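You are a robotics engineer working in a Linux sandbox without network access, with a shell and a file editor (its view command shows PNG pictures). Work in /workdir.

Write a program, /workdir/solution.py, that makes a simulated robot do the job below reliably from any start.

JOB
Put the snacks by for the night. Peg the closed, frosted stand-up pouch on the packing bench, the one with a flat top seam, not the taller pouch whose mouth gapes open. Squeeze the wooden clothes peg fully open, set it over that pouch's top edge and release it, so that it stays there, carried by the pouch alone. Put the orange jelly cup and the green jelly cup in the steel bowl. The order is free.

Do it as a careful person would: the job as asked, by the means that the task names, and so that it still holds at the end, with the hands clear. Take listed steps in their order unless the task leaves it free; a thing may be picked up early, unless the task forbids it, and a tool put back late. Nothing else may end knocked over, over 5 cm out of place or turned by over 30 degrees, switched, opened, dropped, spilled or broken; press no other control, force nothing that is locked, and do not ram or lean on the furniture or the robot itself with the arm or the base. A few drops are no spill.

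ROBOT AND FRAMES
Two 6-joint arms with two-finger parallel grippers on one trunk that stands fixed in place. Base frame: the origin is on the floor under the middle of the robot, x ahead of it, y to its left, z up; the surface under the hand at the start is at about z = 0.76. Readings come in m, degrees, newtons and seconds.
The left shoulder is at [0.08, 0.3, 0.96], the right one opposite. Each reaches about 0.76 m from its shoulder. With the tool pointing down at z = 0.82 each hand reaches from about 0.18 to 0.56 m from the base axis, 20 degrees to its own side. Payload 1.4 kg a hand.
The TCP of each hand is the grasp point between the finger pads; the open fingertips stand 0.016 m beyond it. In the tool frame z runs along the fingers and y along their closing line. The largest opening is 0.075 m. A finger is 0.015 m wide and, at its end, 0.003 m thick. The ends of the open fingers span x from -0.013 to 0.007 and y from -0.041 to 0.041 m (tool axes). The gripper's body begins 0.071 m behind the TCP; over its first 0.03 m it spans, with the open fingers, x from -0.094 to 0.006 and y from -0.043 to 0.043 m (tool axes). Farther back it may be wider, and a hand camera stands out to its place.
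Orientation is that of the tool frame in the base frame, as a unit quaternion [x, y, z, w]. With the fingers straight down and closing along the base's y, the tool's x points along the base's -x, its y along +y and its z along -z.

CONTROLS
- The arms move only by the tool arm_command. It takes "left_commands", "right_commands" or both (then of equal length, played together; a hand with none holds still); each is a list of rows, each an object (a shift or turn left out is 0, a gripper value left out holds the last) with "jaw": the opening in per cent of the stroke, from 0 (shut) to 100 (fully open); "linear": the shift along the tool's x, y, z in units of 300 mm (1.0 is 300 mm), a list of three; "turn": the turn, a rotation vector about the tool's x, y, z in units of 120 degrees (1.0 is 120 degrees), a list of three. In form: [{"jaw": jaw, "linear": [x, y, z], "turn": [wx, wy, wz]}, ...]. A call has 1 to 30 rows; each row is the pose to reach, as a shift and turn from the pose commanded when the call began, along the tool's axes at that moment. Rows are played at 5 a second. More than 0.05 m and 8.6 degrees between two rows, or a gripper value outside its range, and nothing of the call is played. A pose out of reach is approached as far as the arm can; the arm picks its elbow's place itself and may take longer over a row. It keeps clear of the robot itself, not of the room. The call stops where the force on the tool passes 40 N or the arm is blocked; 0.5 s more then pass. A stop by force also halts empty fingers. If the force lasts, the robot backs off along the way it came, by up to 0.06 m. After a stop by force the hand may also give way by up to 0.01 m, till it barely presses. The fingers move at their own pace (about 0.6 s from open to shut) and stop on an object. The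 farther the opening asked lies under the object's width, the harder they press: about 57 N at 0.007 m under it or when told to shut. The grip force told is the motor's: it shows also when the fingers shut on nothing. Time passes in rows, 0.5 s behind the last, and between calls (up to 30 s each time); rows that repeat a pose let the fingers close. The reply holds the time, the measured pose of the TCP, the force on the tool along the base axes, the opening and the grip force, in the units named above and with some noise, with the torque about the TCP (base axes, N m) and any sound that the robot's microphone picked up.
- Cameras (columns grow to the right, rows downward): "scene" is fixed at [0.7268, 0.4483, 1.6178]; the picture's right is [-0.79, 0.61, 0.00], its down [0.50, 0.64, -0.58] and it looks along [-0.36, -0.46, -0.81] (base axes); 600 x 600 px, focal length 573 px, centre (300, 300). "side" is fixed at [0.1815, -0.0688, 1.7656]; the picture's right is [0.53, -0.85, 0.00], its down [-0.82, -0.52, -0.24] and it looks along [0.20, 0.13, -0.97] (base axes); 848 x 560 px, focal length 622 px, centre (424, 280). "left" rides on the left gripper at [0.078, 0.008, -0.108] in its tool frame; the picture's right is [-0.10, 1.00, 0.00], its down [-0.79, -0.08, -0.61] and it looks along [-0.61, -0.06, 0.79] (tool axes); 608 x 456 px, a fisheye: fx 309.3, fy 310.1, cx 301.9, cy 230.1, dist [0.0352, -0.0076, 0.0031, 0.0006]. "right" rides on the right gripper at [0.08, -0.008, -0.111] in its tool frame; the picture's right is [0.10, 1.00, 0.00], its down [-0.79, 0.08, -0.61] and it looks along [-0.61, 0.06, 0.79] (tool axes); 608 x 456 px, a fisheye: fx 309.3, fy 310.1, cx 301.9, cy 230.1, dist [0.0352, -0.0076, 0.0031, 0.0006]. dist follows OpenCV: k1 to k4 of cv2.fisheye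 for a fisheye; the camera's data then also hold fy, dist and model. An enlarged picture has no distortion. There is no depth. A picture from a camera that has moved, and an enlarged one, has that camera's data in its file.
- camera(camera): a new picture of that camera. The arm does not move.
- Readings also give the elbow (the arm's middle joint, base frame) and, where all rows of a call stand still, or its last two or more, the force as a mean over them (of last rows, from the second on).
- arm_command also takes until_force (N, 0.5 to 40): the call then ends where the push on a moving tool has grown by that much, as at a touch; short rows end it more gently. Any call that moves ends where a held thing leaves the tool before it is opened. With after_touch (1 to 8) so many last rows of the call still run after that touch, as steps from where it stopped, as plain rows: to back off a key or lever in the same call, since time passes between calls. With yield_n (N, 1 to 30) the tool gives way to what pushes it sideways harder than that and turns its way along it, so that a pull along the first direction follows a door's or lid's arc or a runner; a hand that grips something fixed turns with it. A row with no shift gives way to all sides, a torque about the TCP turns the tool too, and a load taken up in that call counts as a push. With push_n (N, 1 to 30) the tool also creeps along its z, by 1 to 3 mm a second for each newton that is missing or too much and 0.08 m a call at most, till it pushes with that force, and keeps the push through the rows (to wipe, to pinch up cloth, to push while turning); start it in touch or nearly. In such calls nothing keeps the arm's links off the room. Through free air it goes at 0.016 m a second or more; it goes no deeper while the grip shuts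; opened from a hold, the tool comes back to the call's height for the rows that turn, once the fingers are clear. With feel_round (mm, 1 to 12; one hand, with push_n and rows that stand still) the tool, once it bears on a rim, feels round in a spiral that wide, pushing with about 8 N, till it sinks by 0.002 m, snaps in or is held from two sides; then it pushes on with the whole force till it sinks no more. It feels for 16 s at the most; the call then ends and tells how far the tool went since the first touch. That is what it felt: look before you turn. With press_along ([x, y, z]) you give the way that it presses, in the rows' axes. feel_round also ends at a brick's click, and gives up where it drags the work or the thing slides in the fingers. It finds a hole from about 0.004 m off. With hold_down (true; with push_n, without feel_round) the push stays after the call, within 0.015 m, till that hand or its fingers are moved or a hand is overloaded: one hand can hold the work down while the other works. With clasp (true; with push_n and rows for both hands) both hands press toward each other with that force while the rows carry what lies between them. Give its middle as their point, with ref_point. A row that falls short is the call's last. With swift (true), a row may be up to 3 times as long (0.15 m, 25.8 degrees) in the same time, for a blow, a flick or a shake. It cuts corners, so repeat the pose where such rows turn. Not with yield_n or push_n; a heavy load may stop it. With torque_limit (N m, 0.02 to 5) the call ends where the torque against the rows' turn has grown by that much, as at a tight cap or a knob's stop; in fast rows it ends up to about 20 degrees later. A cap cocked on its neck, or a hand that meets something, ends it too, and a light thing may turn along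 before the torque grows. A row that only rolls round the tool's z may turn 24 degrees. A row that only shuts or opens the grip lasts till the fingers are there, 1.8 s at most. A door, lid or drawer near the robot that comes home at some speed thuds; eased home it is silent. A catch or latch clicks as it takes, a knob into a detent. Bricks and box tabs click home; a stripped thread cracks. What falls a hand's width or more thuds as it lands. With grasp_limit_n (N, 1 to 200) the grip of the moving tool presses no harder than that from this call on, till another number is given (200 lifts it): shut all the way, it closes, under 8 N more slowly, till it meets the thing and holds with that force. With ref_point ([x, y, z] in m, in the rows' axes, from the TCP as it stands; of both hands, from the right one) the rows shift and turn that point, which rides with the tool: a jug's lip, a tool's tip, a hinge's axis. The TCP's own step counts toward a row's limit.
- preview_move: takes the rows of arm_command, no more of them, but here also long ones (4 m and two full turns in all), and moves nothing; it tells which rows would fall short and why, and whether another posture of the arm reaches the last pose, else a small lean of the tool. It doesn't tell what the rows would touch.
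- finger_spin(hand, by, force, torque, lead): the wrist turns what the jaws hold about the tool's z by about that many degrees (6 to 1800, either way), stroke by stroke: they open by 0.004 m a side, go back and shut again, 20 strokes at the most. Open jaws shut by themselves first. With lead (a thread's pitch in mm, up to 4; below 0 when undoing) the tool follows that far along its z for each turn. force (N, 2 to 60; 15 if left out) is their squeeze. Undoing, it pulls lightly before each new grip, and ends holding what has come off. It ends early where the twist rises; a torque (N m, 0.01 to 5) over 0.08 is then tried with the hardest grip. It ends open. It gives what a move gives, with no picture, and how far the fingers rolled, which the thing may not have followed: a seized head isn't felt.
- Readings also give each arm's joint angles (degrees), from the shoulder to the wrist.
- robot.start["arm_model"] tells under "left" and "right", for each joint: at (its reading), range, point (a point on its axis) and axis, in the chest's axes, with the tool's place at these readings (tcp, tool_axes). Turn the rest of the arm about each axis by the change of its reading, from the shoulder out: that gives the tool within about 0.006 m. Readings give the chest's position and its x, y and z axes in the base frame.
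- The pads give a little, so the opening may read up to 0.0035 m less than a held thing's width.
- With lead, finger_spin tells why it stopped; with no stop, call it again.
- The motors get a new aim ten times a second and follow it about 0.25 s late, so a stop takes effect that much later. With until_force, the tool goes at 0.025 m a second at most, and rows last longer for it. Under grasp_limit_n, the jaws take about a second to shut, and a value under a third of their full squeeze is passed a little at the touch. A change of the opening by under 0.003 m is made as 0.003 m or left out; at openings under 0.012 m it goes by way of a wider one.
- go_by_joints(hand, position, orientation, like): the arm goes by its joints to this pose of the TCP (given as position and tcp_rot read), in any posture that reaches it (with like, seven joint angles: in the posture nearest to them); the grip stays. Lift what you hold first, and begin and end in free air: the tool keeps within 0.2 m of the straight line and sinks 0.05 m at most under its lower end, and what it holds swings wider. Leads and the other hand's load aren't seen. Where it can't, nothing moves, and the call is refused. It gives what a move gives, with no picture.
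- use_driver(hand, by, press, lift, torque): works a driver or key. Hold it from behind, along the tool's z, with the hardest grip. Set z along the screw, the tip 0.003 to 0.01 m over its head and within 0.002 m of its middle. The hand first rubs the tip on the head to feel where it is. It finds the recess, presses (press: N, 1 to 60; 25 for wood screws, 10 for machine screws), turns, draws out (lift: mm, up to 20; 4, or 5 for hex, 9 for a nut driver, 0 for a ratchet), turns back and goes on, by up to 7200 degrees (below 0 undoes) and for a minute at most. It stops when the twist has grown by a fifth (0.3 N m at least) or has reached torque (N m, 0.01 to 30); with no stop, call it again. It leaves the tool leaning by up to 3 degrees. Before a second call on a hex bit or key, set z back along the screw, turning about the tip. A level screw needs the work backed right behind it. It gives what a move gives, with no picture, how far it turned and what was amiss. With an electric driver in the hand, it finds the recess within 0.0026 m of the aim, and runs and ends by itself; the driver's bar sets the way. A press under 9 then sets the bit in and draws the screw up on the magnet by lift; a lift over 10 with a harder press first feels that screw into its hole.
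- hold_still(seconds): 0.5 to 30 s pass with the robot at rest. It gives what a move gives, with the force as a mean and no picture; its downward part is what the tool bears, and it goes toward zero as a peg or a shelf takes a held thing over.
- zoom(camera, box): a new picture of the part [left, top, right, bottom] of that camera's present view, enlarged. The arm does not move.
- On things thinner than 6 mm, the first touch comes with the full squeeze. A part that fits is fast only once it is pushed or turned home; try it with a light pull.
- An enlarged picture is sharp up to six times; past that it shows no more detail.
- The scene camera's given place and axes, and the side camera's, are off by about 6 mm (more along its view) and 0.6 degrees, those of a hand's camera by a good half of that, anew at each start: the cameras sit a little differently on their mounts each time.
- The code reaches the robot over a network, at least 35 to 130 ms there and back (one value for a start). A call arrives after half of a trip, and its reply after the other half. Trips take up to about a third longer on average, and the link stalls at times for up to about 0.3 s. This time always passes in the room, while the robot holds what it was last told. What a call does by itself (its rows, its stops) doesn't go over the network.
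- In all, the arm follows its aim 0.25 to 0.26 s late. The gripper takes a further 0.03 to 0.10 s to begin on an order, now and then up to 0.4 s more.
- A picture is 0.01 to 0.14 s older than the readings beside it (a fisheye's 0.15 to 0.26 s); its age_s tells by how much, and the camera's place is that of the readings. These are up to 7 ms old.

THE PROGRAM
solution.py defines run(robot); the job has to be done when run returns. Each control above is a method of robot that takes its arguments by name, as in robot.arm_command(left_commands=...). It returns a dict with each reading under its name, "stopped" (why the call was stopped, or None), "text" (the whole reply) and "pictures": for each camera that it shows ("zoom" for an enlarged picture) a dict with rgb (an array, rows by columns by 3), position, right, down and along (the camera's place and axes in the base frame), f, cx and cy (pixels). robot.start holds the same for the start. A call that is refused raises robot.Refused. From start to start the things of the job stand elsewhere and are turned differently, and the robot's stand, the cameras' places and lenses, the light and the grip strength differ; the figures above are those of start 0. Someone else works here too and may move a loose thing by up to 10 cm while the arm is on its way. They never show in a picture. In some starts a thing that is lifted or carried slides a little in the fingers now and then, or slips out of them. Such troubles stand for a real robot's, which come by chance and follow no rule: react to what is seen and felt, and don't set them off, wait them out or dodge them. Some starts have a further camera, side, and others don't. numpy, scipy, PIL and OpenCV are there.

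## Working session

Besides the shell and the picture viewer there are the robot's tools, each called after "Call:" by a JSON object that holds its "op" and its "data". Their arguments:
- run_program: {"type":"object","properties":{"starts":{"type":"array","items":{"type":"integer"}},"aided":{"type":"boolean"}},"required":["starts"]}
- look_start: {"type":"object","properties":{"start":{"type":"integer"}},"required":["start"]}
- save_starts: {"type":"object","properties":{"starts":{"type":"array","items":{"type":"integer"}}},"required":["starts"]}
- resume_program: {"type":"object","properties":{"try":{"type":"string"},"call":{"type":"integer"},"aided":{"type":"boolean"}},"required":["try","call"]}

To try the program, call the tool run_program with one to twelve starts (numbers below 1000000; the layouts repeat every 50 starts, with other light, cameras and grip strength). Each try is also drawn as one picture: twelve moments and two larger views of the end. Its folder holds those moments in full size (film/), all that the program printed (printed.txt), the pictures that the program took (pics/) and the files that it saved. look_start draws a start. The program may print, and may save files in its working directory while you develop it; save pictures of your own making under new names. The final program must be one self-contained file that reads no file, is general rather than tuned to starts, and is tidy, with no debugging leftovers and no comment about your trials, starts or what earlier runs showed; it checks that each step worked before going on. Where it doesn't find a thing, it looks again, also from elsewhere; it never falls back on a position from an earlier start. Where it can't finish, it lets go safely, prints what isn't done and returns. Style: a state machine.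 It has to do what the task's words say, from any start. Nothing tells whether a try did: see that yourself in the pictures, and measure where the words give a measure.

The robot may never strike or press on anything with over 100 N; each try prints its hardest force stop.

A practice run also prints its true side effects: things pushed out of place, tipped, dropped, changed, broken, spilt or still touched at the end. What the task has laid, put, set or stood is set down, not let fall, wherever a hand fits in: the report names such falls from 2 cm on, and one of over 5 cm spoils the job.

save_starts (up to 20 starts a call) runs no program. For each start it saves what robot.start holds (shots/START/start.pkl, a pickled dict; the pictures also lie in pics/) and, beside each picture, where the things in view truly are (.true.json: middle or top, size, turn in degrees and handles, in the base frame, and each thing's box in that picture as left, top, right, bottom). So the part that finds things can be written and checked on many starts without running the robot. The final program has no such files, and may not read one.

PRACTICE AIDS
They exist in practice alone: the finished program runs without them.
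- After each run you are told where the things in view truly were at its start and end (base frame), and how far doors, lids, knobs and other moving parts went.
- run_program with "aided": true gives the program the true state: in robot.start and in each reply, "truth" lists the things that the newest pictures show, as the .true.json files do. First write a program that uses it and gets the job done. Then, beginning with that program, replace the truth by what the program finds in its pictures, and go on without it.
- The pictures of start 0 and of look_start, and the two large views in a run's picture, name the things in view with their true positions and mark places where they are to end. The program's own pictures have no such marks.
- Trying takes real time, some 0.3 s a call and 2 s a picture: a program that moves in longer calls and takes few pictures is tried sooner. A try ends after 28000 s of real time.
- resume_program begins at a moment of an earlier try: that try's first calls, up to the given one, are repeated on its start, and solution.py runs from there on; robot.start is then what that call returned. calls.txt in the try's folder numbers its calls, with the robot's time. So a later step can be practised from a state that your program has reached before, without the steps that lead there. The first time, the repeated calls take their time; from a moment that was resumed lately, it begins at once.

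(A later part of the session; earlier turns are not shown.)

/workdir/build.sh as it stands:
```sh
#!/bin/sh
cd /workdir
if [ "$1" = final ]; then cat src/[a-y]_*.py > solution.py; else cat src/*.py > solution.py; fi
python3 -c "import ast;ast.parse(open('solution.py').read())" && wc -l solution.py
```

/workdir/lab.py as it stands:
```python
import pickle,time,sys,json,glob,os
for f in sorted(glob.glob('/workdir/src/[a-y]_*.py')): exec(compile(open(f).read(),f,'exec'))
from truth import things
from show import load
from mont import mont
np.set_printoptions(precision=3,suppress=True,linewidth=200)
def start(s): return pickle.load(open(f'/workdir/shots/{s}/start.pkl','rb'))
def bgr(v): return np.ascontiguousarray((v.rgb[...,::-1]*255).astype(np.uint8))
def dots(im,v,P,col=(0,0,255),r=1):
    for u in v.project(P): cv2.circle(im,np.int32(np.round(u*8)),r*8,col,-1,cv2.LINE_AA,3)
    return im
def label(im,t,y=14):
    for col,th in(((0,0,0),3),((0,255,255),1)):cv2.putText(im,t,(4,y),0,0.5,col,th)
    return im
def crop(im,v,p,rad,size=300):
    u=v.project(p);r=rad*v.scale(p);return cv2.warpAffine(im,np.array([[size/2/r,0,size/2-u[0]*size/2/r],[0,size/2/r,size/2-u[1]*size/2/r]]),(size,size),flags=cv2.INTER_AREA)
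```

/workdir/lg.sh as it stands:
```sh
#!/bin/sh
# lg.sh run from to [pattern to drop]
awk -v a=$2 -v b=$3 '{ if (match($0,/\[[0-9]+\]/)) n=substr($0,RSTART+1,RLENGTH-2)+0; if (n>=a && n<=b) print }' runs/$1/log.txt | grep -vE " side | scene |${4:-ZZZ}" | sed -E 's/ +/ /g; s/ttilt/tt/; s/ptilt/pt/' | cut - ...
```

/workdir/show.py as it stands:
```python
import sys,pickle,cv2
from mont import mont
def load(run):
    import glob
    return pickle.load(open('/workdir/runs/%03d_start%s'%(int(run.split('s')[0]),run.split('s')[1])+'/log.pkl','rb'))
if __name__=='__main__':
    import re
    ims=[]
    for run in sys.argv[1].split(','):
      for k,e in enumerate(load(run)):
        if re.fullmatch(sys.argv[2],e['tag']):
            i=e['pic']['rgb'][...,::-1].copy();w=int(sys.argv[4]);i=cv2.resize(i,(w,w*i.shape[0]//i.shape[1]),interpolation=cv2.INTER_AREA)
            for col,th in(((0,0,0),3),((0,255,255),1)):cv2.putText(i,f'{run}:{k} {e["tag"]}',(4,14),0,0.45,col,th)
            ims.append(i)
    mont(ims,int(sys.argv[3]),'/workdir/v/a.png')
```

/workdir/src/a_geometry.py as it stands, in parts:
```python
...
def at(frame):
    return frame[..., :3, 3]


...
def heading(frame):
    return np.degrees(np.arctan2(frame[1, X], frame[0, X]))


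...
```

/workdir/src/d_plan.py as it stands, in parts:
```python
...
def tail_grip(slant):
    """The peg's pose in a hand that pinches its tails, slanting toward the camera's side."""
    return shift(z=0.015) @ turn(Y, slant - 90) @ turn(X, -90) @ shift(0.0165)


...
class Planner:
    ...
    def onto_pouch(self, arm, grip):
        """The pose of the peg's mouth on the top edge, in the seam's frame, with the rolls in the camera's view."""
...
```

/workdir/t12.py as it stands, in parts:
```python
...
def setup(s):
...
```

```bash
cd /workdir && ./lg.sh 067_start4 139 290 'ZZZ' 200
```

```text
 [139] line left left [-5.1 0.7 -4.9 -0.6 -0.2 -0.2] F=[2.3, -2.6, -2.2] w=0.009
[139] t=178.5 HAND_OVER ['peg'] left
 [141] grip right (0.026,) -> 0.0258 F=0.2
 [143] #82 right peg q=0.86 at [440.2 61.7 972.5] err [ -8.8 -10.3 11.5] yaw -11.6 tt 44 intool [13.6 -1.9 80.5] up [-39.5 10.1 40.2]
 [144] line right left [ 1.7 0.2 -4.1 0.2 -0.3 0. ] F=[5.0, 1.5, 1.9] w=0.0258
 [145] line right left [ 1.1 0.2 -0.8 0.2 -0.1 -0.1] F=[3.4, 1.9, 0.1] w=0.0258
 [146] #83 right peg q=0.77 at [440.7 59.9 969.4] err [ -8.3 -12.1 8.4] yaw -13.4 tt 44 intool [12.2 -3.5 62.6] up [-40. 9.3 40. ]
 [147] line right left [ 1.3 -4.3 2. 0.3 0.1 0.3] F=[-0.4, -0.8, 1.6] w=0.0258
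 [148] line right left [-1.3 3.5 -1. -0.2 -0. -0.3] F=[1.8, 0.3, 1.1] w=0.0258
 [149] line right left [-3. 1.5 -2. -0.3 -0.4 0.2] F=[2.2, 0.3, -0.3] w=0.0258
 [150] line right left [ 0. 2.1 0.1 -0.3 -0.1 -0.3] F=[-6.7, -2.8, -2.1] w=0.0258
 [151] #84 right peg q=0.77 at [445.2 65.5 964.5] err [-3.8 -6.5 3.5] yaw -10.9 tt 44 intool [ 7.8 1.5 47.9] up [-39.7 12.4 39.4]
 [152] line right left [ 2.1 -5.3 1.5 0.6 0.7 0.8] F=[-8.1, -5.0, -3.3] w=0.0258
 [153] #85 right peg q=0.74 at [443. 65.6 965.1] err [-6. -6.4 4.1] yaw -12.0 tt 44 intool [15. -4.4 28.3] up [-40.3 12.7 38.7]
 [154] line right left [-0.5 3.5 -1.5 0. -0.6 -0.5] F=[6.3, 3.2, 1.8] w=0.0258
 [155] #86 right peg q=0.74 at [442.7 65.8 965.1] err [-5.3 -6.2 4.1] yaw -12.3 tt 44 intool [10.2 3.6 26.4] up [-40.2 13.1 38.6]
 [156] line right left [-1.1 -0.5 -0.7 -0. -0.1 0. ] F=[3.4, 0.6, -1.3] w=0.0258
 [157] #87 right peg q=0.72 at [441.5 65.2 965.5] err [-6.5 -6.8 5.5] yaw -13.1 tt 44 intool [10.5 -0.4 26. ] up [-40.6 13.5 38.1]
 [158] grip right (0,) -> 0.0 F=39.5
hand_over: the fingers have not got the tails well
[158] t=206.1 RECOVER ['peg'] left
 [159] grip right (0.044,) -> 0.0442 F=0.1
 [160] line right left [ 2.3 5.4 -0.9 -1.4 0.1 -0.2] F=[1.3, 0.3, -2.0] w=0.0442
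[162] t=218.3 CHOOSE ['peg'] left
[164] t=218.3 HAND_OVER ['peg'] left
 [166] grip right (0.026,) -> 0.026 F=0.0
 [168] #90 right peg q=0.86 at [394.3 116.1 965.4] err [ -9.7 -10.9 11.4] yaw -12.8 tt 45 intool [16.8 -2.3 78.6] up [-40.5 12. 38.7]
 [169] line right left [-1.6 -0.7 -1.9 0.2 -0.6 -0.2] F=[5.2, 2.3, 1.6] w=0.026
 [170] #91 right peg q=0.77 at [397. 121.3 959.1] err [-7. -5.7 5.1] yaw -8.6 tt 45 intool [ 7.5 -2.3 69.3] up [-40.3 16.3 37.3]
 [171] line right left [ 0.8 -0.4 1.2 0.1 0.3 0.1] F=[-4.5, -4.4, -1.3] w=0.026
 [172] #92 right peg q=0.80 at [399.5 122.4 957.6] err [-4.5 -4.6 3.6] yaw -4.0 tt 45 intool [ 9.5 -1. 43.1] up [-39.7 23.1 34.2]
 [173] line right left [-0.9 0.5 -0.1 -0.1 -0. -0.2] F=[-4.5, -3.5, -1.3] w=0.026
 [174] #93 right peg q=0.42 at [399. 122.2 958.7] err [-5. -4.8 4.7] yaw -5.3 tt 45 intool [10.1 1. 26.5] up [-41. 22.9 32.9]
hand_over: the peg is not to be seen in the hand
[174] t=237.6 RECOVER ['peg'] left
 [175] line right left [ 0.4 2.5 -4.5 -0.5 -0.2 0.1] F=[-0.8, 0.2, -2.9] w=0.026
[177] t=248.9 CHOOSE ['peg'] left
[179] t=248.9 HAND_OVER ['peg'] left
 [181] grip right (0.026,) -> 0.026 F=0.1
 [183] #96 right peg q=0.99 at [390.5 48.2 957.3] err [-1.5 0.2 6.3] yaw -1.1 tt 34 intool [ 5.4 -0.1 91.3] up [-29.5 3. 49. ]
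 [184] line right left [ 1.5 0.9 0. 0. 0.1 -0.2] F=[1.0, 0.5, 0.5] w=0.026
 [185] #97 right peg q=0.98 at [392.9 43.3 958.1] err [ 0.9 -4.7 7.1] yaw -1.8 tt 34 intool [11.3 -1.1 57.6] up [-29.5 1.1 49.1]
 [186] line right left [ 2.4 -3.6 0.1 0.2 -0. 0.3] F=[7.3, 0.2, 0.9] w=0.026
 [187] line right left [ 0.3 1. 0.3 -0.1 0.1 -0.3] F=[-3.0, 0.4, -1.1] w=0.026
 [188] #98 right peg q=0.96 at [392.8 41.6 957.2] err [ 0.8 -5.4 6.2] yaw -2.4 tt 34 intool [11.8 -0.3 38.8] up [-29.6 0.5 49.1]
 [189] line right left [-1.8 0.9 -0.4 0.3 -0.3 -0.3] F=[4.8, 1.3, 0.1] w=0.026
 [190] #99 right peg q=0.90 at [390.8 43.5 956.8] err [-1.2 -3.5 5.8] yaw -1.9 tt 34 intool [10. 1.7 29.4] up [-29.7 0.1 49. ]
 STOP stopped in row 3 (right hand): the held thing left the tool; the commanded pose is now the measured one
 SOUND ['heard: thud']
 [191] grip right (0,) -> 0.0 F=38.1
hand_over: the fingers have not got the tails well
[191] t=268.6 RECOVER ['peg'] left
 [192] grip right (0.044,) -> 0.0442 F=0.1
 [193] line right left [-2.2 3.1 -3.2 -0.3 -0.5 -0.3] F=[-3.3, 1.0, -1.4] w=0.0442
[195] t=280.5 CHOOSE ['peg'] left
[197] t=280.5 HAND_OVER ['peg'] left
 [200] grip right (0.026,) -> 0.0263 F=0.0
 [202] #102 right peg q=0.55 at [ 407.6 -174.9 874. ] err [ 0.6 7.1 -2. ] yaw -1.6 tt 63 intool [ 8. -1.2 102.4] up [-45. 26.3 23.8]
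 [203] line right left [-0.6 -1.3 -0.3 -0.3 -0.1 0.2] F=[-0.2, -1.2, 1.1] w=0.0263
 [204] #103 right peg q=0.67 at [ 415.2 -173.8 866.2] err [ 8.2 8.2 -9.8] yaw 9.4 tt 63 intool [ 3.8 -2.6 71.4] up [-37.9 36.9 22.2]
 [205] line right left [-0.1 2.5 -0.1 -0. 0.2 -0.1] F=[-5.6, 1.0, -0.9] w=0.0263
 [206] #104 right peg q=0.71 at [ 416.9 -172.7 861.5] err [ 9.9 9.3 -14.5] yaw 10.0 tt 63 intool [ 8.8 1.9 44.1] up [-36.6 39.7 19.1]
 [207] line right left [-1. -2.2 1.3 0.3 -0.4 -0.2] F=[-3.7, -1.1, -0.3] w=0.0263
 [208] #105 right peg q=0.37 at [ 416. -176. 861.8] err [ 9. 6. -14.2] yaw 8.5 tt 63 intool [ 9.8 -5.4 27.7] up [-37.1 39.1 19.5]
hand_over: the peg is not to be seen in the hand
[208] t=302.1 RECOVER ['peg'] left
 [209] line right left [ 2.2 1.6 -4.3 -0.1 -0.4 -0.2] F=[-3.4, 0.7, -2.4] w=0.0263
 [210] onto_bench left -1.19
 [213] line left left [-1.2 -1.1 -1.6 0.1 -0.1 0. ] F=[0.2, 0.1, 0.8] w=0.0087
 [214] line left left [ 2.1 0.8 6.5 -0.1 0.1 0.3] F=[-0.5, 0.6, 6.3] w=0.0087
 [215] grip left (0.028,) -> 0.0277 F=0.2
 [216] line left left [ -2.9 2. -10.7 -0.4 -0.3 -0. ] F=[-1.4, -0.3, -2.0] w=0.0277
[217] t=327.8 CHOOSE ['peg'] left
[220] t=327.8 INSPECT ['peg'] left
 [220] choose_taker right 40
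 [220] vantage left -0.62
 [220] vantage right -0.41
 [226] #112 left peg q=1.00 at [417.9 100.3 763.2] err [-3.1 -7.7 -2.8] yaw -0.1 tt 0 intool [ 42. -18.1 139. ] up [-2.9 0.3 57.2]
 fork 0.775
 fork -0.775
 fork -0.010
 fork 0.010
 [227] choose_taker right 40
[227] t=332.9 TAKE ['peg'] left
 [228] grip left (0.028,) -> 0.0277 F=0.1
 [230] #113 left peg q=0.99 at [419.1 110.1 772.7] err [-1.9 2.1 6.7] yaw 1.0 tt 0 intool [-35.3 5.8 51.6] up [ 1.4 1.7 57.3]
 [230] #114 left peg q=0.99 at [419.8 108.4 771.2] err [-1.2 0.4 5.2] yaw 1.1 tt 0 intool [-36.6 5.8 53.5] up [ 0.7 0.3 57.3]
 [231] line left left [-0.8 0.2 -0.7 -0. -0.1 -0.2] F=[0.3, -1.0, -3.7] w=0.0277
 [232] #115 left peg q=1.00 at [421.5 105.5 769.9] err [ 0.5 -2.5 3.9] yaw 1.1 tt 0 intool [-23.2 0.2 74.4] up [-0.2 -0.3 57.3]
 [232] #116 left peg q=1.00 at [422.1 104. 768.3] err [ 1.1 -4. 2.3] yaw 1.1 tt 0 intool [-24.2 0.1 76.4] up [-1. -0.9 57.3]
 [233] line left left [-0.2 0.6 1.3 -0.1 -0. 0. ] F=[-2.9, 1.5, 1.1] w=0.0277
 [234] #117 left peg q=1.00 at [420.9 101.7 766.2] err [-0.1 -6.3 0.2] yaw 0.9 tt 0 intool [-20.9 -1.4 46. ] up [-1.5 -0.1 57.3]
 [234] #118 left peg q=1.00 at [421.3 100.6 765.2] err [ 0.3 -7.4 -0.8] yaw 1.0 tt 0 intool [-21.7 -1.5 47.3] up [-2.1 -0.5 57.3]
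 [235] line left left [-2.4 -0.6 1. -0. 0.1 0.1] F=[-2.4, 2.0, 1.2] w=0.0277
 [236] #119 left peg q=1.00 at [420.6 102.2 766.2] err [-0.4 -5.8 0.2] yaw 1.0 tt 0 intool [-21.3 -0.7 20.7] up [-1.4 0.5 57.3]
 [236] #120 left peg q=1.00 at [420.6 102.2 766.2] err [-0.4 -5.8 0.2] yaw 1.0 tt 0 intool [-21.3 -0.7 20.6] up [-1.4 0.5 57.3]
 [237] grip left (0, 200) -> 0.009 F=51.2
 [238] line left left [ 1.2 0.2 -4.4 0.1 -0.1 0. ] F=[-0.3, 0.1, -2.2] w=0.009
[238] t=353.3 HAND_OVER ['peg'] left
 [241] grip right (0.026,) -> 0.0263 F=0.0
 [243] #121 right peg q=0.98 at [ 382.8 -175.2 835. ] err [4.8 2.8 9. ] yaw -3.6 tt 41 intool [ 2.8 3.5 92. ] up [-18.6 31.3 44.2]
 [244] line right left [ 2.1 -0.6 1.9 -0.2 0.2 -0.4] F=[0.6, -1.6, 1.4] w=0.0263
 [245] #122 right peg q=1.00 at [ 382. -175. 833.6] err [4. 3. 7.6] yaw -3.5 tt 41 intool [13.4 -1.6 65.5] up [-18.6 30.2 45. ]
 [246] line right left [ 0.4 1. -1.5 0.1 -0.4 -0.1] F=[-3.1, 1.1, 2.7] w=0.0263
 [247] #123 right peg q=1.00 at [ 380.3 -174.8 831.9] err [2.3 3.2 5.9] yaw -6.3 tt 41 intool [12. -0.7 39.4] up [-20.1 27.6 46. ]
 [248] line right left [-0.2 0.2 0.6 -0.2 0.1 -0.1] F=[3.3, -2.6, -1.9] w=0.0263
 [249] #124 right peg q=0.93 at [ 380.6 -176. 831.8] err [2.6 2. 5.8] yaw -5.0 tt 41 intool [ 9.9 -0.4 27.3] up [-19.9 28. 45.9]
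 SOUND ['heard: thud']
 [250] grip right (0,) -> 0.0078 F=50.8
 STOP stopped in row 1 (right hand): the held thing left the tool; the commanded pose is now the measured one
 [251] grip left (0.03,) -> 0.0302 F=0.1
 [252] line left left [ 0.7 -1.3 -0.3 0.2 -0.2 -0. ] F=[3.1, -4.0, -1.0] w=0.0302
[252] t=376.2 SQUEEZE ['peg'] right
 [253] grip right (0, 4) -> 0.0 F=37.2
 [254] grip right (0,) -> 0.0 F=36.9
squeeze: the peg is not in the right hand
[254] t=378.6 RECOVER ['peg'] right
 [256] grip right (0.044,) -> 0.0437 F=0.1
[257] t=388.6 CHOOSE ['peg'] right
[260] t=388.6 INSPECT ['peg'] right
 [260] choose_taker right 40
 [260] vantage left -0.53
 [260] vantage right -0.49
 [266] #131 left peg q=0.86 at [ 384.2 -181.8 764.1] err [ -0.8 -23.8 -3.9] yaw 4.9 tt 90 intool [-38.7 -13.8 207.6] up [-2.9 2.3 57.2]
 fork -0.008
 fork 0.008
 fork 0.775
 fork -0.775
 [267] choose_taker right 60
[267] t=394.8 TAKE ['peg'] left
 [269] grip right (0.028,) -> 0.0277 F=0.1
 [271] #132 right peg q=0.87 at [ 381.8 -154.5 762.4] err [-3.2 3.5 -5.6] yaw 1.4 tt 90 intool [27.8 24.3 51.5] up [ 2.8 57.2 2.2]
 [271] #133 right peg q=0.89 at [ 382.9 -154.4 761.2] err [-2.1 3.6 -6.8] yaw 1.2 tt 90 intool [27.5 24.7 53.1] up [ 2.3 57.2 0.7]
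 [272] line right left [-2.2 3.6 0.1 0.1 -0. 0.2] F=[-2.8, -2.4, 0.8] w=0.0277
 [273] #134 right peg q=0.96 at [ 386.7 -155.7 756.8] err [ 1.7 2.3 -11.2] yaw 0.5 tt 90 intool [15.1 3.5 60. ] up [ 1.2 57.3 1.4]
 [273] #135 right peg q=0.97 at [ 385.4 -155.5 758.1] err [ 0.4 2.5 -9.9] yaw 0.6 tt 90 intool [15.6 3.4 58.1] up [ 1.8 57.2 2.3]
 [274] line right left [ 0.9 2.8 0.4 -0.5 0.2 0.3] F=[-2.7, -0.7, 1.2] w=0.0277
 [275] line right left [ 1.3 -2.6 0.2 0.1 -0. -0.1] F=[-2.0, -1.8, 1.9] w=0.0277
 [276] line right left [ 1.9 -1.2 -0.5 0.3 0.2 -0.1] F=[3.6, 2.3, -2.2] w=0.0277
 [277] line right left [-1.1 0.3 -0.5 0. -0.1 0.1] F=[1.4, 1.2, -0.8] w=0.0277
 [278] #136 right peg q=0.98 at [ 386.3 -156.7 759.6] err [ 1.3 1.3 -8.4] yaw 0.5 tt 90 intool [15.7 -0.1 23.1] up [ 1.7 57.3 -0.1]
 [278] #137 right peg q=0.99 at [ 385.8 -156.5 760. ] err [ 0.8 1.5 -8. ] yaw 0.6 tt 90 intool [15.9 -0.1 22.5] up [ 2. 57.3 0.6]
 [279] line right left [-0.2 1. 1.1 -0.3 -0. 0.2] F=[-2.9, -0.9, 2.4] w=0.0277
 [280] #138 right peg q=0.97 at [ 386.8 -158.3 759.9] err [ 1.8 -0.3 -8.1] yaw 0.3 tt 90 intool [17.3 -0.2 5.9] up [ 1.9 57.3 0.1]
 [280] #139 right peg q=0.97 at [ 386.6 -158.2 760. ] err [ 1.6 -0.2 -8. ] yaw 0.3 tt 90 intool [17.3 -0.2 5.8] up [ 1.9 57.3 0.2]
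 SOUND ['heard: thud']
 [281] grip right (0, 200) -> 0.0076 F=51.3
 [282] line right left [-2.2 -0.4 -1.8 -0.1 -0.5 -0.3] F=[0.0, -1.1, -2.7] w=0.0076
[282] t=420.0 SQUEEZE ['peg'] right
 [283] grip right (0, 4) -> 0.0115 F=7.0
 SOUND ['heard: thud']
 [284] grip right (0,) -> 0.0076 F=51.2
 [285] #140 right peg q=0.91 at [ 380.5 -153.3 802.9] err [ 1.5 0.7 -8.1] yaw -5.3 tt 90 intool [18.6 0.5 5.6] up [ 1.7 57.3 -0.3]
[285] t=422.5 CHOOSE ['peg'] right
[287] t=422.5 HOVER ['peg'] right
hover: the top of the pouch is out of reach
[287] t=422.5 RECOVER ['peg'] right
 [287] onto_bench right -0.25
 [289] line right left [ 1.9 0.4 -0.2 -0. 0.2 0.2] F=[0.5, 0.9, 2.1] w=0.0076
 [290] line right left [ 1.4 -0.3 0.5 0.1 0.2 -0.2] F=[0.4, 0.4, 2.0] w=0.0076
```

```bash
cd /workdir && cat t17.py; cat ed.py; cat dev.py | head -60; cat exp.sh; cat truth.py
```

```text
from t12 import *
class R: Refused = KeyError
for s in map(int, sys.argv[1:]):
    L, P = setup(s); t0 = time.time()
    J = Job.__new__(Job); J.plan, J.places, J.arms, J.steps = P, P.places, L.arms, 3
    o = f'{s:2}'
    for c in CUPS:
        J.task = c; a, t = J.choose_grasp(); g = inverse(t) @ P.places[c]; a.held = Held(c, g); del P.places[c]
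        m, w = P.into_bowl(a, g); o += f' {c[0]}:{a.name[0]} {m:.1f}'
        if a is not J.bowl_arm() and m < -2.5:
            m, t = P.onto_bench(a, lambda p: J.direct_grasp(p)[1]); P.places[c] = settle(c, t @ g); a.held = None
            a, t = J.choose_grasp(); g = inverse(t) @ P.places[c]; a.held = Held(c, g); del P.places[c]
            m, w = P.into_bowl(a, g); o += f' relay>{a.name[0]} {m:.1f}'
        a.held = None
        if w is not None:
            cp = w[0] @ g; o += f'(h{(at(cp @ shift(z=.008))[Z] - .771) * 1000:.0f} t{np.degrees(np.arccos(cp[2, 2])):.0f} g{P.clearance(a, a.solve(w)[0], OPENING_IN_BOWL, ("bench", "arm", *CUPS)).min() * 1000:.0f} s{a.solve(w)[1].min():.0f})'; P.places[c] = settle(c, cp)
    J.task = 'peg'; J.choose_taker(); o += ' |'; p0 = P.places['peg']
    for roll in (0, 90):
        P.places['peg'] = settle('peg', p0 @ turn(X, roll))
        J.choose_taker(); o += f' {J.taker.name[0]}{J.slant}'
        for k in range(3):
            a, t = J.choose_grasp(); g = inverse(t) @ P.places['peg']; a.held = Held('peg', g); del P.places['peg']
            if at(inverse(g) @ shift(z=0.011))[X] < -0.008: o += f' direct {P.onto_pouch(a, g @ turn(X, 180))[0]:.1f}'; a.held = None; break
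            if a is not J.taker and leans_off(g):
                try: p = P.meeting(a, J.taker, tail_grip(J.slant))[1]; o += f' meet z{at(p)[2]:.2f}'
                except Setback: o += ' NO MEET'
                a.held = None; break
            m, t = P.onto_bench(a, lambda p: J.direct_grasp(p)[1]); P.places['peg'] = settle('peg', t @ g); a.held = None; o += f' relay({a.name[0]})'
        o += ' |'
    print(o, round(time.time() - t0, 1))
def sub(path, old, new, count=1):
    path = f'/workdir/src/{path}'
    s = open(path).read()
    assert old in s, (path, old[:70])
    open(path, 'w').write(s.replace(old, new, count))
def between(path, a, b, new):
    path = f'/workdir/src/{path}'
    s = open(path).read()
    i = s.index(a); j = s.index(b, i + 1)
    open(path, 'w').write(s[:i] + new + s[j:])
A, B, C, D, E, G = 'a_geometry.py', 'b_vision.py', 'c_arm.py', 'd_plan.py', 'e_job.py', 'z_debug.py'
import numpy as np, cv2, pickle
from kin import *
from scipy.spatial.transform import Slerp
np.set_printoptions(precision=4,suppress=True,linewidth=200)
def proj(c,p):
    d=np.asarray(p,float)-c['position'];x,y,z=d@c['right'],d@c['down'],d@c['along']
    if c.get('model')=='fisheye':
        r=np.hypot(x,y)+1e-12;t=np.arctan2(r,z);k=c['dist']
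        td=t*(1+k[0]*t**2+k[1]*t**4+k[2]*t**6+k[3]*t**8)
        return np.stack([c['cx']+c['f']*td*x/r,c['cy']+c['fy']*td*y/r],-1)
    return np.stack([c['cx']+c['f']*x/z,c['cy']+c['f']*y/z],-1)
def frame(z,x):
    z=np.array(z,float);z/=np.linalg.norm(z);x=np.array(x,float);x-=z*(x@z);x/=np.linalg.norm(x)
    return np.stack([x,np.cross(z,x),z],1)
class Rig:
    def __init__(s,robot):
        s.r=robot;s.last=robot.start;s.cmd={h:s.pose(h) for h in SIDE};s.log=[];s.truth=robot.start.get('truth')
    def pose(s,h):
        return np.array(s.last[h+'_position']),Ro.from_quat(s.last[h+'_tcp_rot']).as_matrix()
    def rows(s,h,poses,jaw=None,**kw):
        for i in range(0,len(poses),30):
            p0,R0=s.cmd[h];rows=[]
            for p,R in poses[i:i+30]:
                row={'linear':(R0.T@(p-p0)/0.3).tolist(),'turn':(Ro.from_matrix(R0.T@R).as_rotvec(degrees=True)/120).tolist()}
                if jaw is not None: row['jaw']=jaw
                rows.append(row)
            s.last=s.r.arm_command(**{h+'_commands':rows},**kw)
            s.cmd[h]=(p,R)
            if s.last['stopped']:
                print('STOP',s.last['stopped']);s.cmd[h]=s.pose(h);return False
        return True
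    def line(s,h,p,R=None,step=0.04,jaw=None,**kw):
        p0,R0=s.cmd[h];R=R0 if R is None else R;p=np.array(p,float)
        rv=Ro.from_matrix(R0.T@R).as_rotvec()
        n=max(1,int(np.ceil(max(np.linalg.norm(p-p0)/step,np.degrees(np.linalg.norm(rv))/7))))
        return s.rows(h,[(p0+(p-p0)*t,R0@Ro.from_rotvec(rv*t).as_matrix()) for t in np.arange(1,n+1)/n],jaw,**kw)
    def joints(s,h,p,R,jaw=None):
        q0=ik(h,*s.cmd[h])[0];q1,sl=ik(h,p,R)
        if margin(h,p,R)<0: print('UNREACH',q1,sl)
        n=1
        while True:
            P=[fk(h,q0+(q1-q0)*t)[:2] for t in np.arange(n+1)/n]
            if all(np.linalg.norm(a[0]-b[0])<0.04 and Ro.from_matrix(a[1].T@b[1]).magnitude()<np.radians(7.5) for a,b in zip(P,P[1:])):break
            n+=1
        return s.rows(h,P[1:],jaw)
    def settle(s,h,p,R,n=4,tol=0.001,v=False):
        for i in range(n):
            pm,Rm=s.pose(h);e=p-pm;w=Ro.from_matrix(R@Rm.T)
            if v: print('  settle',e*1000,w.as_rotvec(degrees=True))
            if np.linalg.norm(e)<tol and w.magnitude()<0.01: break
            s.line(h,s.cmd[h][0]+e,w.as_matrix()@s.cmd[h][1])
    def grip(s,h,jaw,n=1,**kw):
        s.rows(h,[s.cmd[h]]*n,jaw,**kw);return s.last[h+'_width']
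    def keep(s,r,c,tag):
        s.truth=r.get('truth',s.truth)
        s.log.append(dict(tag=tag,pic=c,truth=r.get('truth'),read={k:v for k,v in s.last.items() if k not in('pictures','text','truth')}))
        return c
    def cam(s,c,tag=''):
        r=s.r.camera(camera=c);return s.keep(r,r['pictures'][c],tag)
    def zoom(s,cam,box,tag=''):
#!/bin/sh
cd /workdir; cat src/[a-e]_*.py exp_head.py $1 > solution.py
import json,glob,numpy as np
def things(s):
    th={}
    for f in glob.glob(f'/workdir/shots/{s}/pics/*.true.json'):
        for t in json.load(open(f))['things']:
            th[(t['name'],tuple(t['centre']))]=t
    o={}
    for (n,c),t in sorted(th.items()): o.setdefault(n,[]).append(t)
    return o
```

```bash
cd /workdir && grep -nE "^\[|^[a-z]|STOP|SOUND|grip " runs/067_start13/log.txt | cut -c1-130 | sed -n 20,110p
```

```text
107:  [94] grip right (0.052,) -> 0.0518 F=0.1
118:  [102] grip right (0, 18) -> 0.0267 F=14.8
120:[103] t=139.1 PUT_IN_BOWL ['orange', 'peg'] right
130:  [113] grip right (0.044,) -> 0.0437 F=0.2
134:[117] t=170.7 CHOOSE ['orange', 'peg'] right
138:[120] t=170.7 CHOOSE ['peg'] right
142:[123] t=170.7 INSPECT ['peg'] right
155:[130] t=177.2 TAKE ['peg'] right
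156:  [131] grip right (0.028,) -> 0.0278 F=0.1
170:  [142] grip right (0, 200) -> 0.0092 F=50.0
172:[143] t=198.2 HAND_OVER ['peg'] right
173:  [145] grip left (0.026,) -> 0.0262 F=0.1
181:  [154] grip left (0,) -> 0.0089 F=50.0
182:   SOUND ['heard: thud']
183:  [155] grip right (0.03,) -> 0.0302 F=0.0
185:[156] t=219.4 SQUEEZE ['peg'] left
186:   STOP stopped in row 3 (left hand): the held thing left the tool; the commanded pose is now the measured one
187:  [157] grip left (0, 4) -> 0.0 F=35.0
188:  [158] grip left (0,) -> 0.0 F=34.9
189:squeeze: the peg is not in the left hand
190:[158] t=221.4 RECOVER ['peg'] left
191:  [160] grip left (0.044,) -> 0.0443 F=0.1
192:[161] t=233.6 CHOOSE ['peg'] left
196:[164] t=233.6 INSPECT ['peg'] left
209:[171] t=238.7 TAKE ['peg'] right
210:  [172] grip right (0.028,) -> 0.0273 F=0.1
224:  [183] grip right (0, 200) -> 0.0111 F=50.1
226:[184] t=259.4 RELAY ['peg'] right
231:  [190] grip right (0.028,) -> 0.0281 F=0.1
233:[192] t=279.1 CHOOSE ['peg'] right
237:[195] t=279.1 INSPECT ['peg'] right
250:[202] t=284.1 TAKE ['peg'] right
251:  [204] grip left (0.028,) -> 0.0284 F=0.0
264:   SOUND ['heard: thud']
265:  [214] grip left (0, 200) -> 0.0076 F=50.5
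267:[215] t=309.3 SQUEEZE ['peg'] left
268:  [216] grip left (0, 4) -> 0.0113 F=7.8
269:   SOUND ['heard: thud']
270:  [217] grip left (0,) -> 0.0073 F=49.9
272:[218] t=311.7 CHOOSE ['peg'] left
275:[220] t=311.7 HOVER ['peg'] left
276:hover: the top of the pouch is out of reach
277:[220] t=311.7 RECOVER ['peg'] left
282:  [225] grip left (0.028,) -> 0.0284 F=0.0
284:[227] t=328.8 CHOOSE ['peg'] left
288:[230] t=328.8 INSPECT ['peg'] left
301:[237] t=333.7 TAKE ['peg'] right
302:  [238] grip right (0.028,) -> 0.0281 F=0.1
321:  [254] grip right (0, 200) -> 0.0111 F=50.2
323:[255] t=363.4 RELAY ['peg'] right
328:  [260] grip right (0.028,) -> 0.0281 F=0.0
330:[262] t=379.4 CHOOSE ['peg'] right
334:[265] t=379.4 INSPECT ['peg'] right
347:[272] t=384.6 TAKE ['peg'] right
348:  [274] grip left (0.028,) -> 0.0284 F=0.0
365:   SOUND ['heard: thud']
366:  [287] grip left (0, 200) -> 0.0059 F=50.5
368:[288] t=412.6 SQUEEZE ['peg'] left
369:  [289] grip left (0, 4) -> 0.01 F=7.5
370:   SOUND ['heard: thud']
371:  [290] grip left (0,) -> 0.0059 F=49.5
373:[291] t=414.9 CHOOSE ['peg'] left
376:[293] t=414.9 HOVER ['peg'] left
377:hover: the top of the pouch is out of reach
378:[293] t=414.9 RECOVER ['peg'] left
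383:  [298] grip left (0.028,) -> 0.0281 F=0.0
385:[300] t=431.2 CHOOSE ['peg'] left
389:[303] t=431.2 INSPECT ['peg'] left
402:[310] t=436.0 TAKE ['peg'] right
403:  [312] grip left (0.028,) -> 0.0281 F=0.1
419:   SOUND ['heard: thud']
420:  [324] grip left (0, 200) -> 0.0062 F=50.0
422:[325] t=463.0 SQUEEZE ['peg'] left
423:  [326] grip left (0, 4) -> 0.0103 F=8.1
424:   SOUND ['heard: thud']
425:  [327] grip left (0,) -> 0.0062 F=49.6
427:[328] t=465.4 CHOOSE ['peg'] left
430:[330] t=465.4 HOVER ['peg'] left
431:hover: the top of the pouch is out of reach
432:[330] t=465.4 RECOVER ['peg'] left
437:  [335] grip left (0.028,) -> 0.0281 F=0.0
439:[337] t=481.6 CHOOSE ['peg'] left
443:[340] t=481.6 INSPECT ['peg'] left
456:[347] t=486.6 TAKE ['peg'] right
457:  [348] grip right (0.028,) -> 0.0281 F=0.1
474:  [362] grip right (0, 200) -> 0.0111 F=49.7
476:[363] t=515.7 RELAY ['peg'] right
480:  [367] grip right (0.028,) -> 0.0281 F=0.0
482:[369] t=531.1 CHOOSE ['peg'] right
486:[372] t=531.1 INSPECT ['peg'] right
499:[379] t=535.5 TAKE ['peg'] right
```

```bash
cd /workdir && cat t12.py | head -40; cat > t35.py <<'EOF'
from t12 import *
for s in range(20):
    L, P = setup(s)
    o = f'{s:2} {at(P.places["pouch"])[:2]*1000} {heading(P.places["pouch"])%180:4.0f}'
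    for a in L.arms.values():
        o += f' |{a.name[0]}'
        for sl in (40, 50, 55, 60, 65):
            o += f' {P.onto_pouch(a, tail_grip(sl))[0]:5.1f}'
    print(o)
EOF
./build.sh; python3 t35.py
```

```text
from lab import *
def setup(s):
    class R: pass
    R.start=start(s);L=Link(R);P=Planner(L.arms);T=things(s);cups=sorted(T['jelly cup'],key=lambda t:t['centre'][1])
    tf=lambda t,z:shift(*t['centre'][:2],z)@turn(Z,t['yaw'])
    P.places=dict(green=tf(cups[0],BENCH),orange=tf(cups[1],BENCH),peg=tf(T['clothes peg'][0],BENCH+.006),pouch=tf(T['green wafer roll pouch'][0],BENCH+ROLLS_HEIGHT),bowl=tf(T['steel mixing bowl'][0],.85),sealer=shift(*T['heat sealer'][0]['centre'][:2],.8))
    P.map_bench(View(R.start['pictures']['scene'],L.gains['scene']))
    L.readings=dict(L.readings)
    for n,a in L.arms.items():
        t=a.frames(HOME)[-1];L.readings[n+'_position']=at(t);L.readings[n+'_tcp_rot']=Rotation.from_matrix(t[:3,:3]).as_quat()
    return L,P
if __name__=='__main__':
  for s in range(20):
    L,P=setup(s);t0=time.time();o=f'{s:2} '
    for c in CUPS:
        o+=c[0]+':'
        for a in L.arms.values():
            m,t=P.grasp(a,c);o+=f'{m:5.1f}'
            if np.isfinite(m):
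                g=inverse(t)@P.places[c];a.held=Held(c,g);m2,w=P.into_bowl(a,g);a.held=None
                o+=f'/{m2:4.1f}'
                if np.isfinite(m2): cp=w[0]@g;o+=f'(h{(at(cp@shift(z=.008))[Z]-.771)*1000:.0f} t{np.degrees(np.arccos(cp[2,2])):.0f})'
    for c in CUPS: del P.places[c]
    o+=' | peg'+''.join(f'{P.grasp(a,"peg")[0]:5.1f}' for a in L.arms.values())+' |'

    print(o,round(time.time()-t0,1))
1695 solution.py
 0 [479. 111.]  178 |l  -0.4  -0.8  -1.3  -2.1  -2.8 |r  -1.4  -0.8  -1.3  -2.1  -2.8
 1 [551. 140.]  119 |l  -0.4  -0.8  -1.3  -2.1  -2.8 |r  -inf  -inf  -inf  -inf  -inf
 2 [472. 147.]   20 |l  -0.4  -0.8  -1.5  -2.1  -2.8 |r  -1.0  -0.8  -1.5  -2.1  -2.8
 3 [578. 104.]   11 |l  -0.4  -0.8  -1.3  -2.1  -2.8 |r  -2.9  -1.2  -1.3  -2.1  -2.8
 4 [537.  41.]   41 |l  -inf  -inf  -inf  -inf  -inf |r  -0.4  -0.8  -1.5  -2.1  -2.8
 5 [610.  75.]  132 |l  -0.6  -0.8  -1.5  -2.1  -2.8 |r  -inf  -inf  -inf  -inf  -inf
 6 [594.  42.]  130 |l  -0.5  -0.8  -1.3  -2.1  -2.8 |r  -inf  -inf  -inf  -inf  -inf
 7 [485. 106.]   63 |l  -inf  -inf  -inf  -inf  -inf |r  -0.4  -0.8  -1.3  -2.1  -2.8
 8 [570.  57.]  125 |l  -0.4  -0.8  -1.5  -2.1  -2.8 |r  -inf  -inf  -inf  -inf  -inf
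 9 [454.  91.]  134 |l  -0.4  -0.8  -1.3  -2.1  -2.8 |r  -inf  -inf  -inf  -inf  -inf
10 [492.  59.]   11 |l  -0.4  -0.8  -1.3  -2.1  -2.8 |r  -0.4  -0.8  -1.3  -2.1  -2.8
11 [540. 138.]  173 |l  -0.4  -0.8  -1.3  -2.1  -2.8 |r  -inf  -inf  -3.1  -2.9  -3.2
12 [493. 103.]   24 |l  -0.5  -0.8  -1.3  -2.1  -2.8 |r  -0.4  -0.8  -1.3  -2.1  -2.8
13 [541.  80.]  152 |l  -0.4  -0.8  -1.3  -2.1  -2.8 |r  -inf  -inf  -inf  -inf  -inf
14 [611.  64.]  107 |l  -2.3  -1.4  -1.8  -2.1  -2.8 |r  -inf  -inf  -inf  -inf  -inf
15 [597.  82.]   99 |l  -3.1  -1.7  -2.1  -2.5  -2.8 |r  -inf  -inf  -inf  -inf  -inf
16 [549. 181.]  114 |l  -0.6  -0.8  -1.3  -2.1  -2.8 |r  -inf  -inf  -inf  -inf  -inf
17 [571.  64.]   60 |l  -inf  -inf  -inf  -inf  -inf |r  -1.6  -0.8  -1.3  -2.1  -2.8
18 [536.  65.]   71 |l  -inf  -inf  -inf  -inf  -inf |r  -1.4  -0.8  -1.3  -2.1  -2.8
19 [554. 132.]   96 |l  -1.7  -1.6  -2.1  -2.6  -3.3 |r  -inf  -inf  -inf  -inf  -inf
```

```bash
cd /workdir && ls runs/067_start4 | head -20; ls runs/067_start4/film; ls v | head -50; cat mont.py; cat lab.py
```

```text
calls.txt
film
film.png
fit001.pkl
fit001_right_bowl_1.00.jpg
fit002.pkl
fit002_right_bowl_0.92.jpg
fit013.pkl
fit013_right_green_0.98.jpg
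fit014.pkl
fit014_right_green_0.96.jpg
fit015.pkl
fit015_right_green_0.96.jpg
fit016.pkl
fit016_right_green_0.96.jpg
fit017.pkl
fit017_right_green_0.96.jpg
fit018.pkl
fit018_right_green_0.89.jpg
fit019.pkl
00_0s.png
01_19s.png
02_57s.png
03_84s.png
04_107s.png
05_153s.png
06_196s.png
07_288s.png
08_361s.png
09_452s.png
10_623s.png
11_684s.png
a.png
b.png
m.jpg
m.png
import sys,cv2,numpy as np
def mont(ims,cols,out,w=None):
    if w: ims=[cv2.resize(i,(w,int(i.shape[0]*w/i.shape[1])),interpolation=cv2.INTER_AREA) for i in ims]
    H=max(i.shape[0] for i in ims);W=max(i.shape[1] for i in ims)
    rows=(len(ims)+cols-1)//cols
    M=np.zeros((H*rows,W*cols,3),np.uint8)
    for k,i in enumerate(ims):
        r,c=divmod(k,cols);M[r*H:r*H+i.shape[0],c*W:c*W+i.shape[1]]=i
    cv2.imwrite(out,M)
if __name__=='__main__':
    out=sys.argv[1];cols=int(sys.argv[2]);w=int(sys.argv[3])
    ims=[]
    for f in sys.argv[4:]:
        i=cv2.imread(f)
        if w: i=cv2.resize(i,(w,int(i.shape[0]*w/i.shape[1])),interpolation=cv2.INTER_AREA if w<i.shape[1] else cv2.INTER_CUBIC)
        cv2.putText(i,'/'.join(f.replace('/pics','').split('/')[-2:])[-34:],(4,14),0,0.45,(0,0,0),3);cv2.putText(i,'/'.join(f.replace('/pics','').split('/')[-2:])[-34:],(4,14),0,0.45,(0,255,255),1)
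        ims.append(i)
    mont(ims,cols,out)
import pickle,time,sys,json,glob,os
for f in sorted(glob.glob('/workdir/src/[a-y]_*.py')): exec(compile(open(f).read(),f,'exec'))
from truth import things
from show import load
from mont import mont
np.set_printoptions(precision=3,suppress=True,linewidth=200)
def start(s): return pickle.load(open(f'/workdir/shots/{s}/start.pkl','rb'))
def bgr(v): return np.ascontiguousarray((v.rgb[...,::-1]*255).astype(np.uint8))
def dots(im,v,P,col=(0,0,255),r=1):
    for u in v.project(P): cv2.circle(im,np.int32(np.round(u*8)),r*8,col,-1,cv2.LINE_AA,3)
    return im
def label(im,t,y=14):
    for col,th in(((0,0,0),3),((0,255,255),1)):cv2.putText(im,t,(4,y),0,0.5,col,th)
    return im
def crop(im,v,p,rad,size=300):
    u=v.project(p);r=rad*v.scale(p);return cv2.warpAffine(im,np.array([[size/2/r,0,size/2-u[0]*size/2/r],[0,size/2/r,size/2-u[1]*size/2/r]]),(size,size),flags=cv2.INTER_AREA)
```

```bash
cd /workdir && python3 mont.py v/m.jpg 3 520 runs/067_start4/film/07_288s.png runs/067_start4/film/08_361s.png runs/067_start4/film/09_452s.png runs/067_start13/film/07*.png runs/067_start13/film/08*.png runs/067_start13/film/09*.png; python3 mont.py v/m2.jpg 3 420 runs/067_start4/fit112*.jpg runs/067_start4/fit131*.jpg runs/067_start4/fit137*.jpg runs/067_start4/fit139*.jpg runs/067_start4/fit140*.jpg runs/067_start4/fit124*.jpg
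```

```text
(no output)
```

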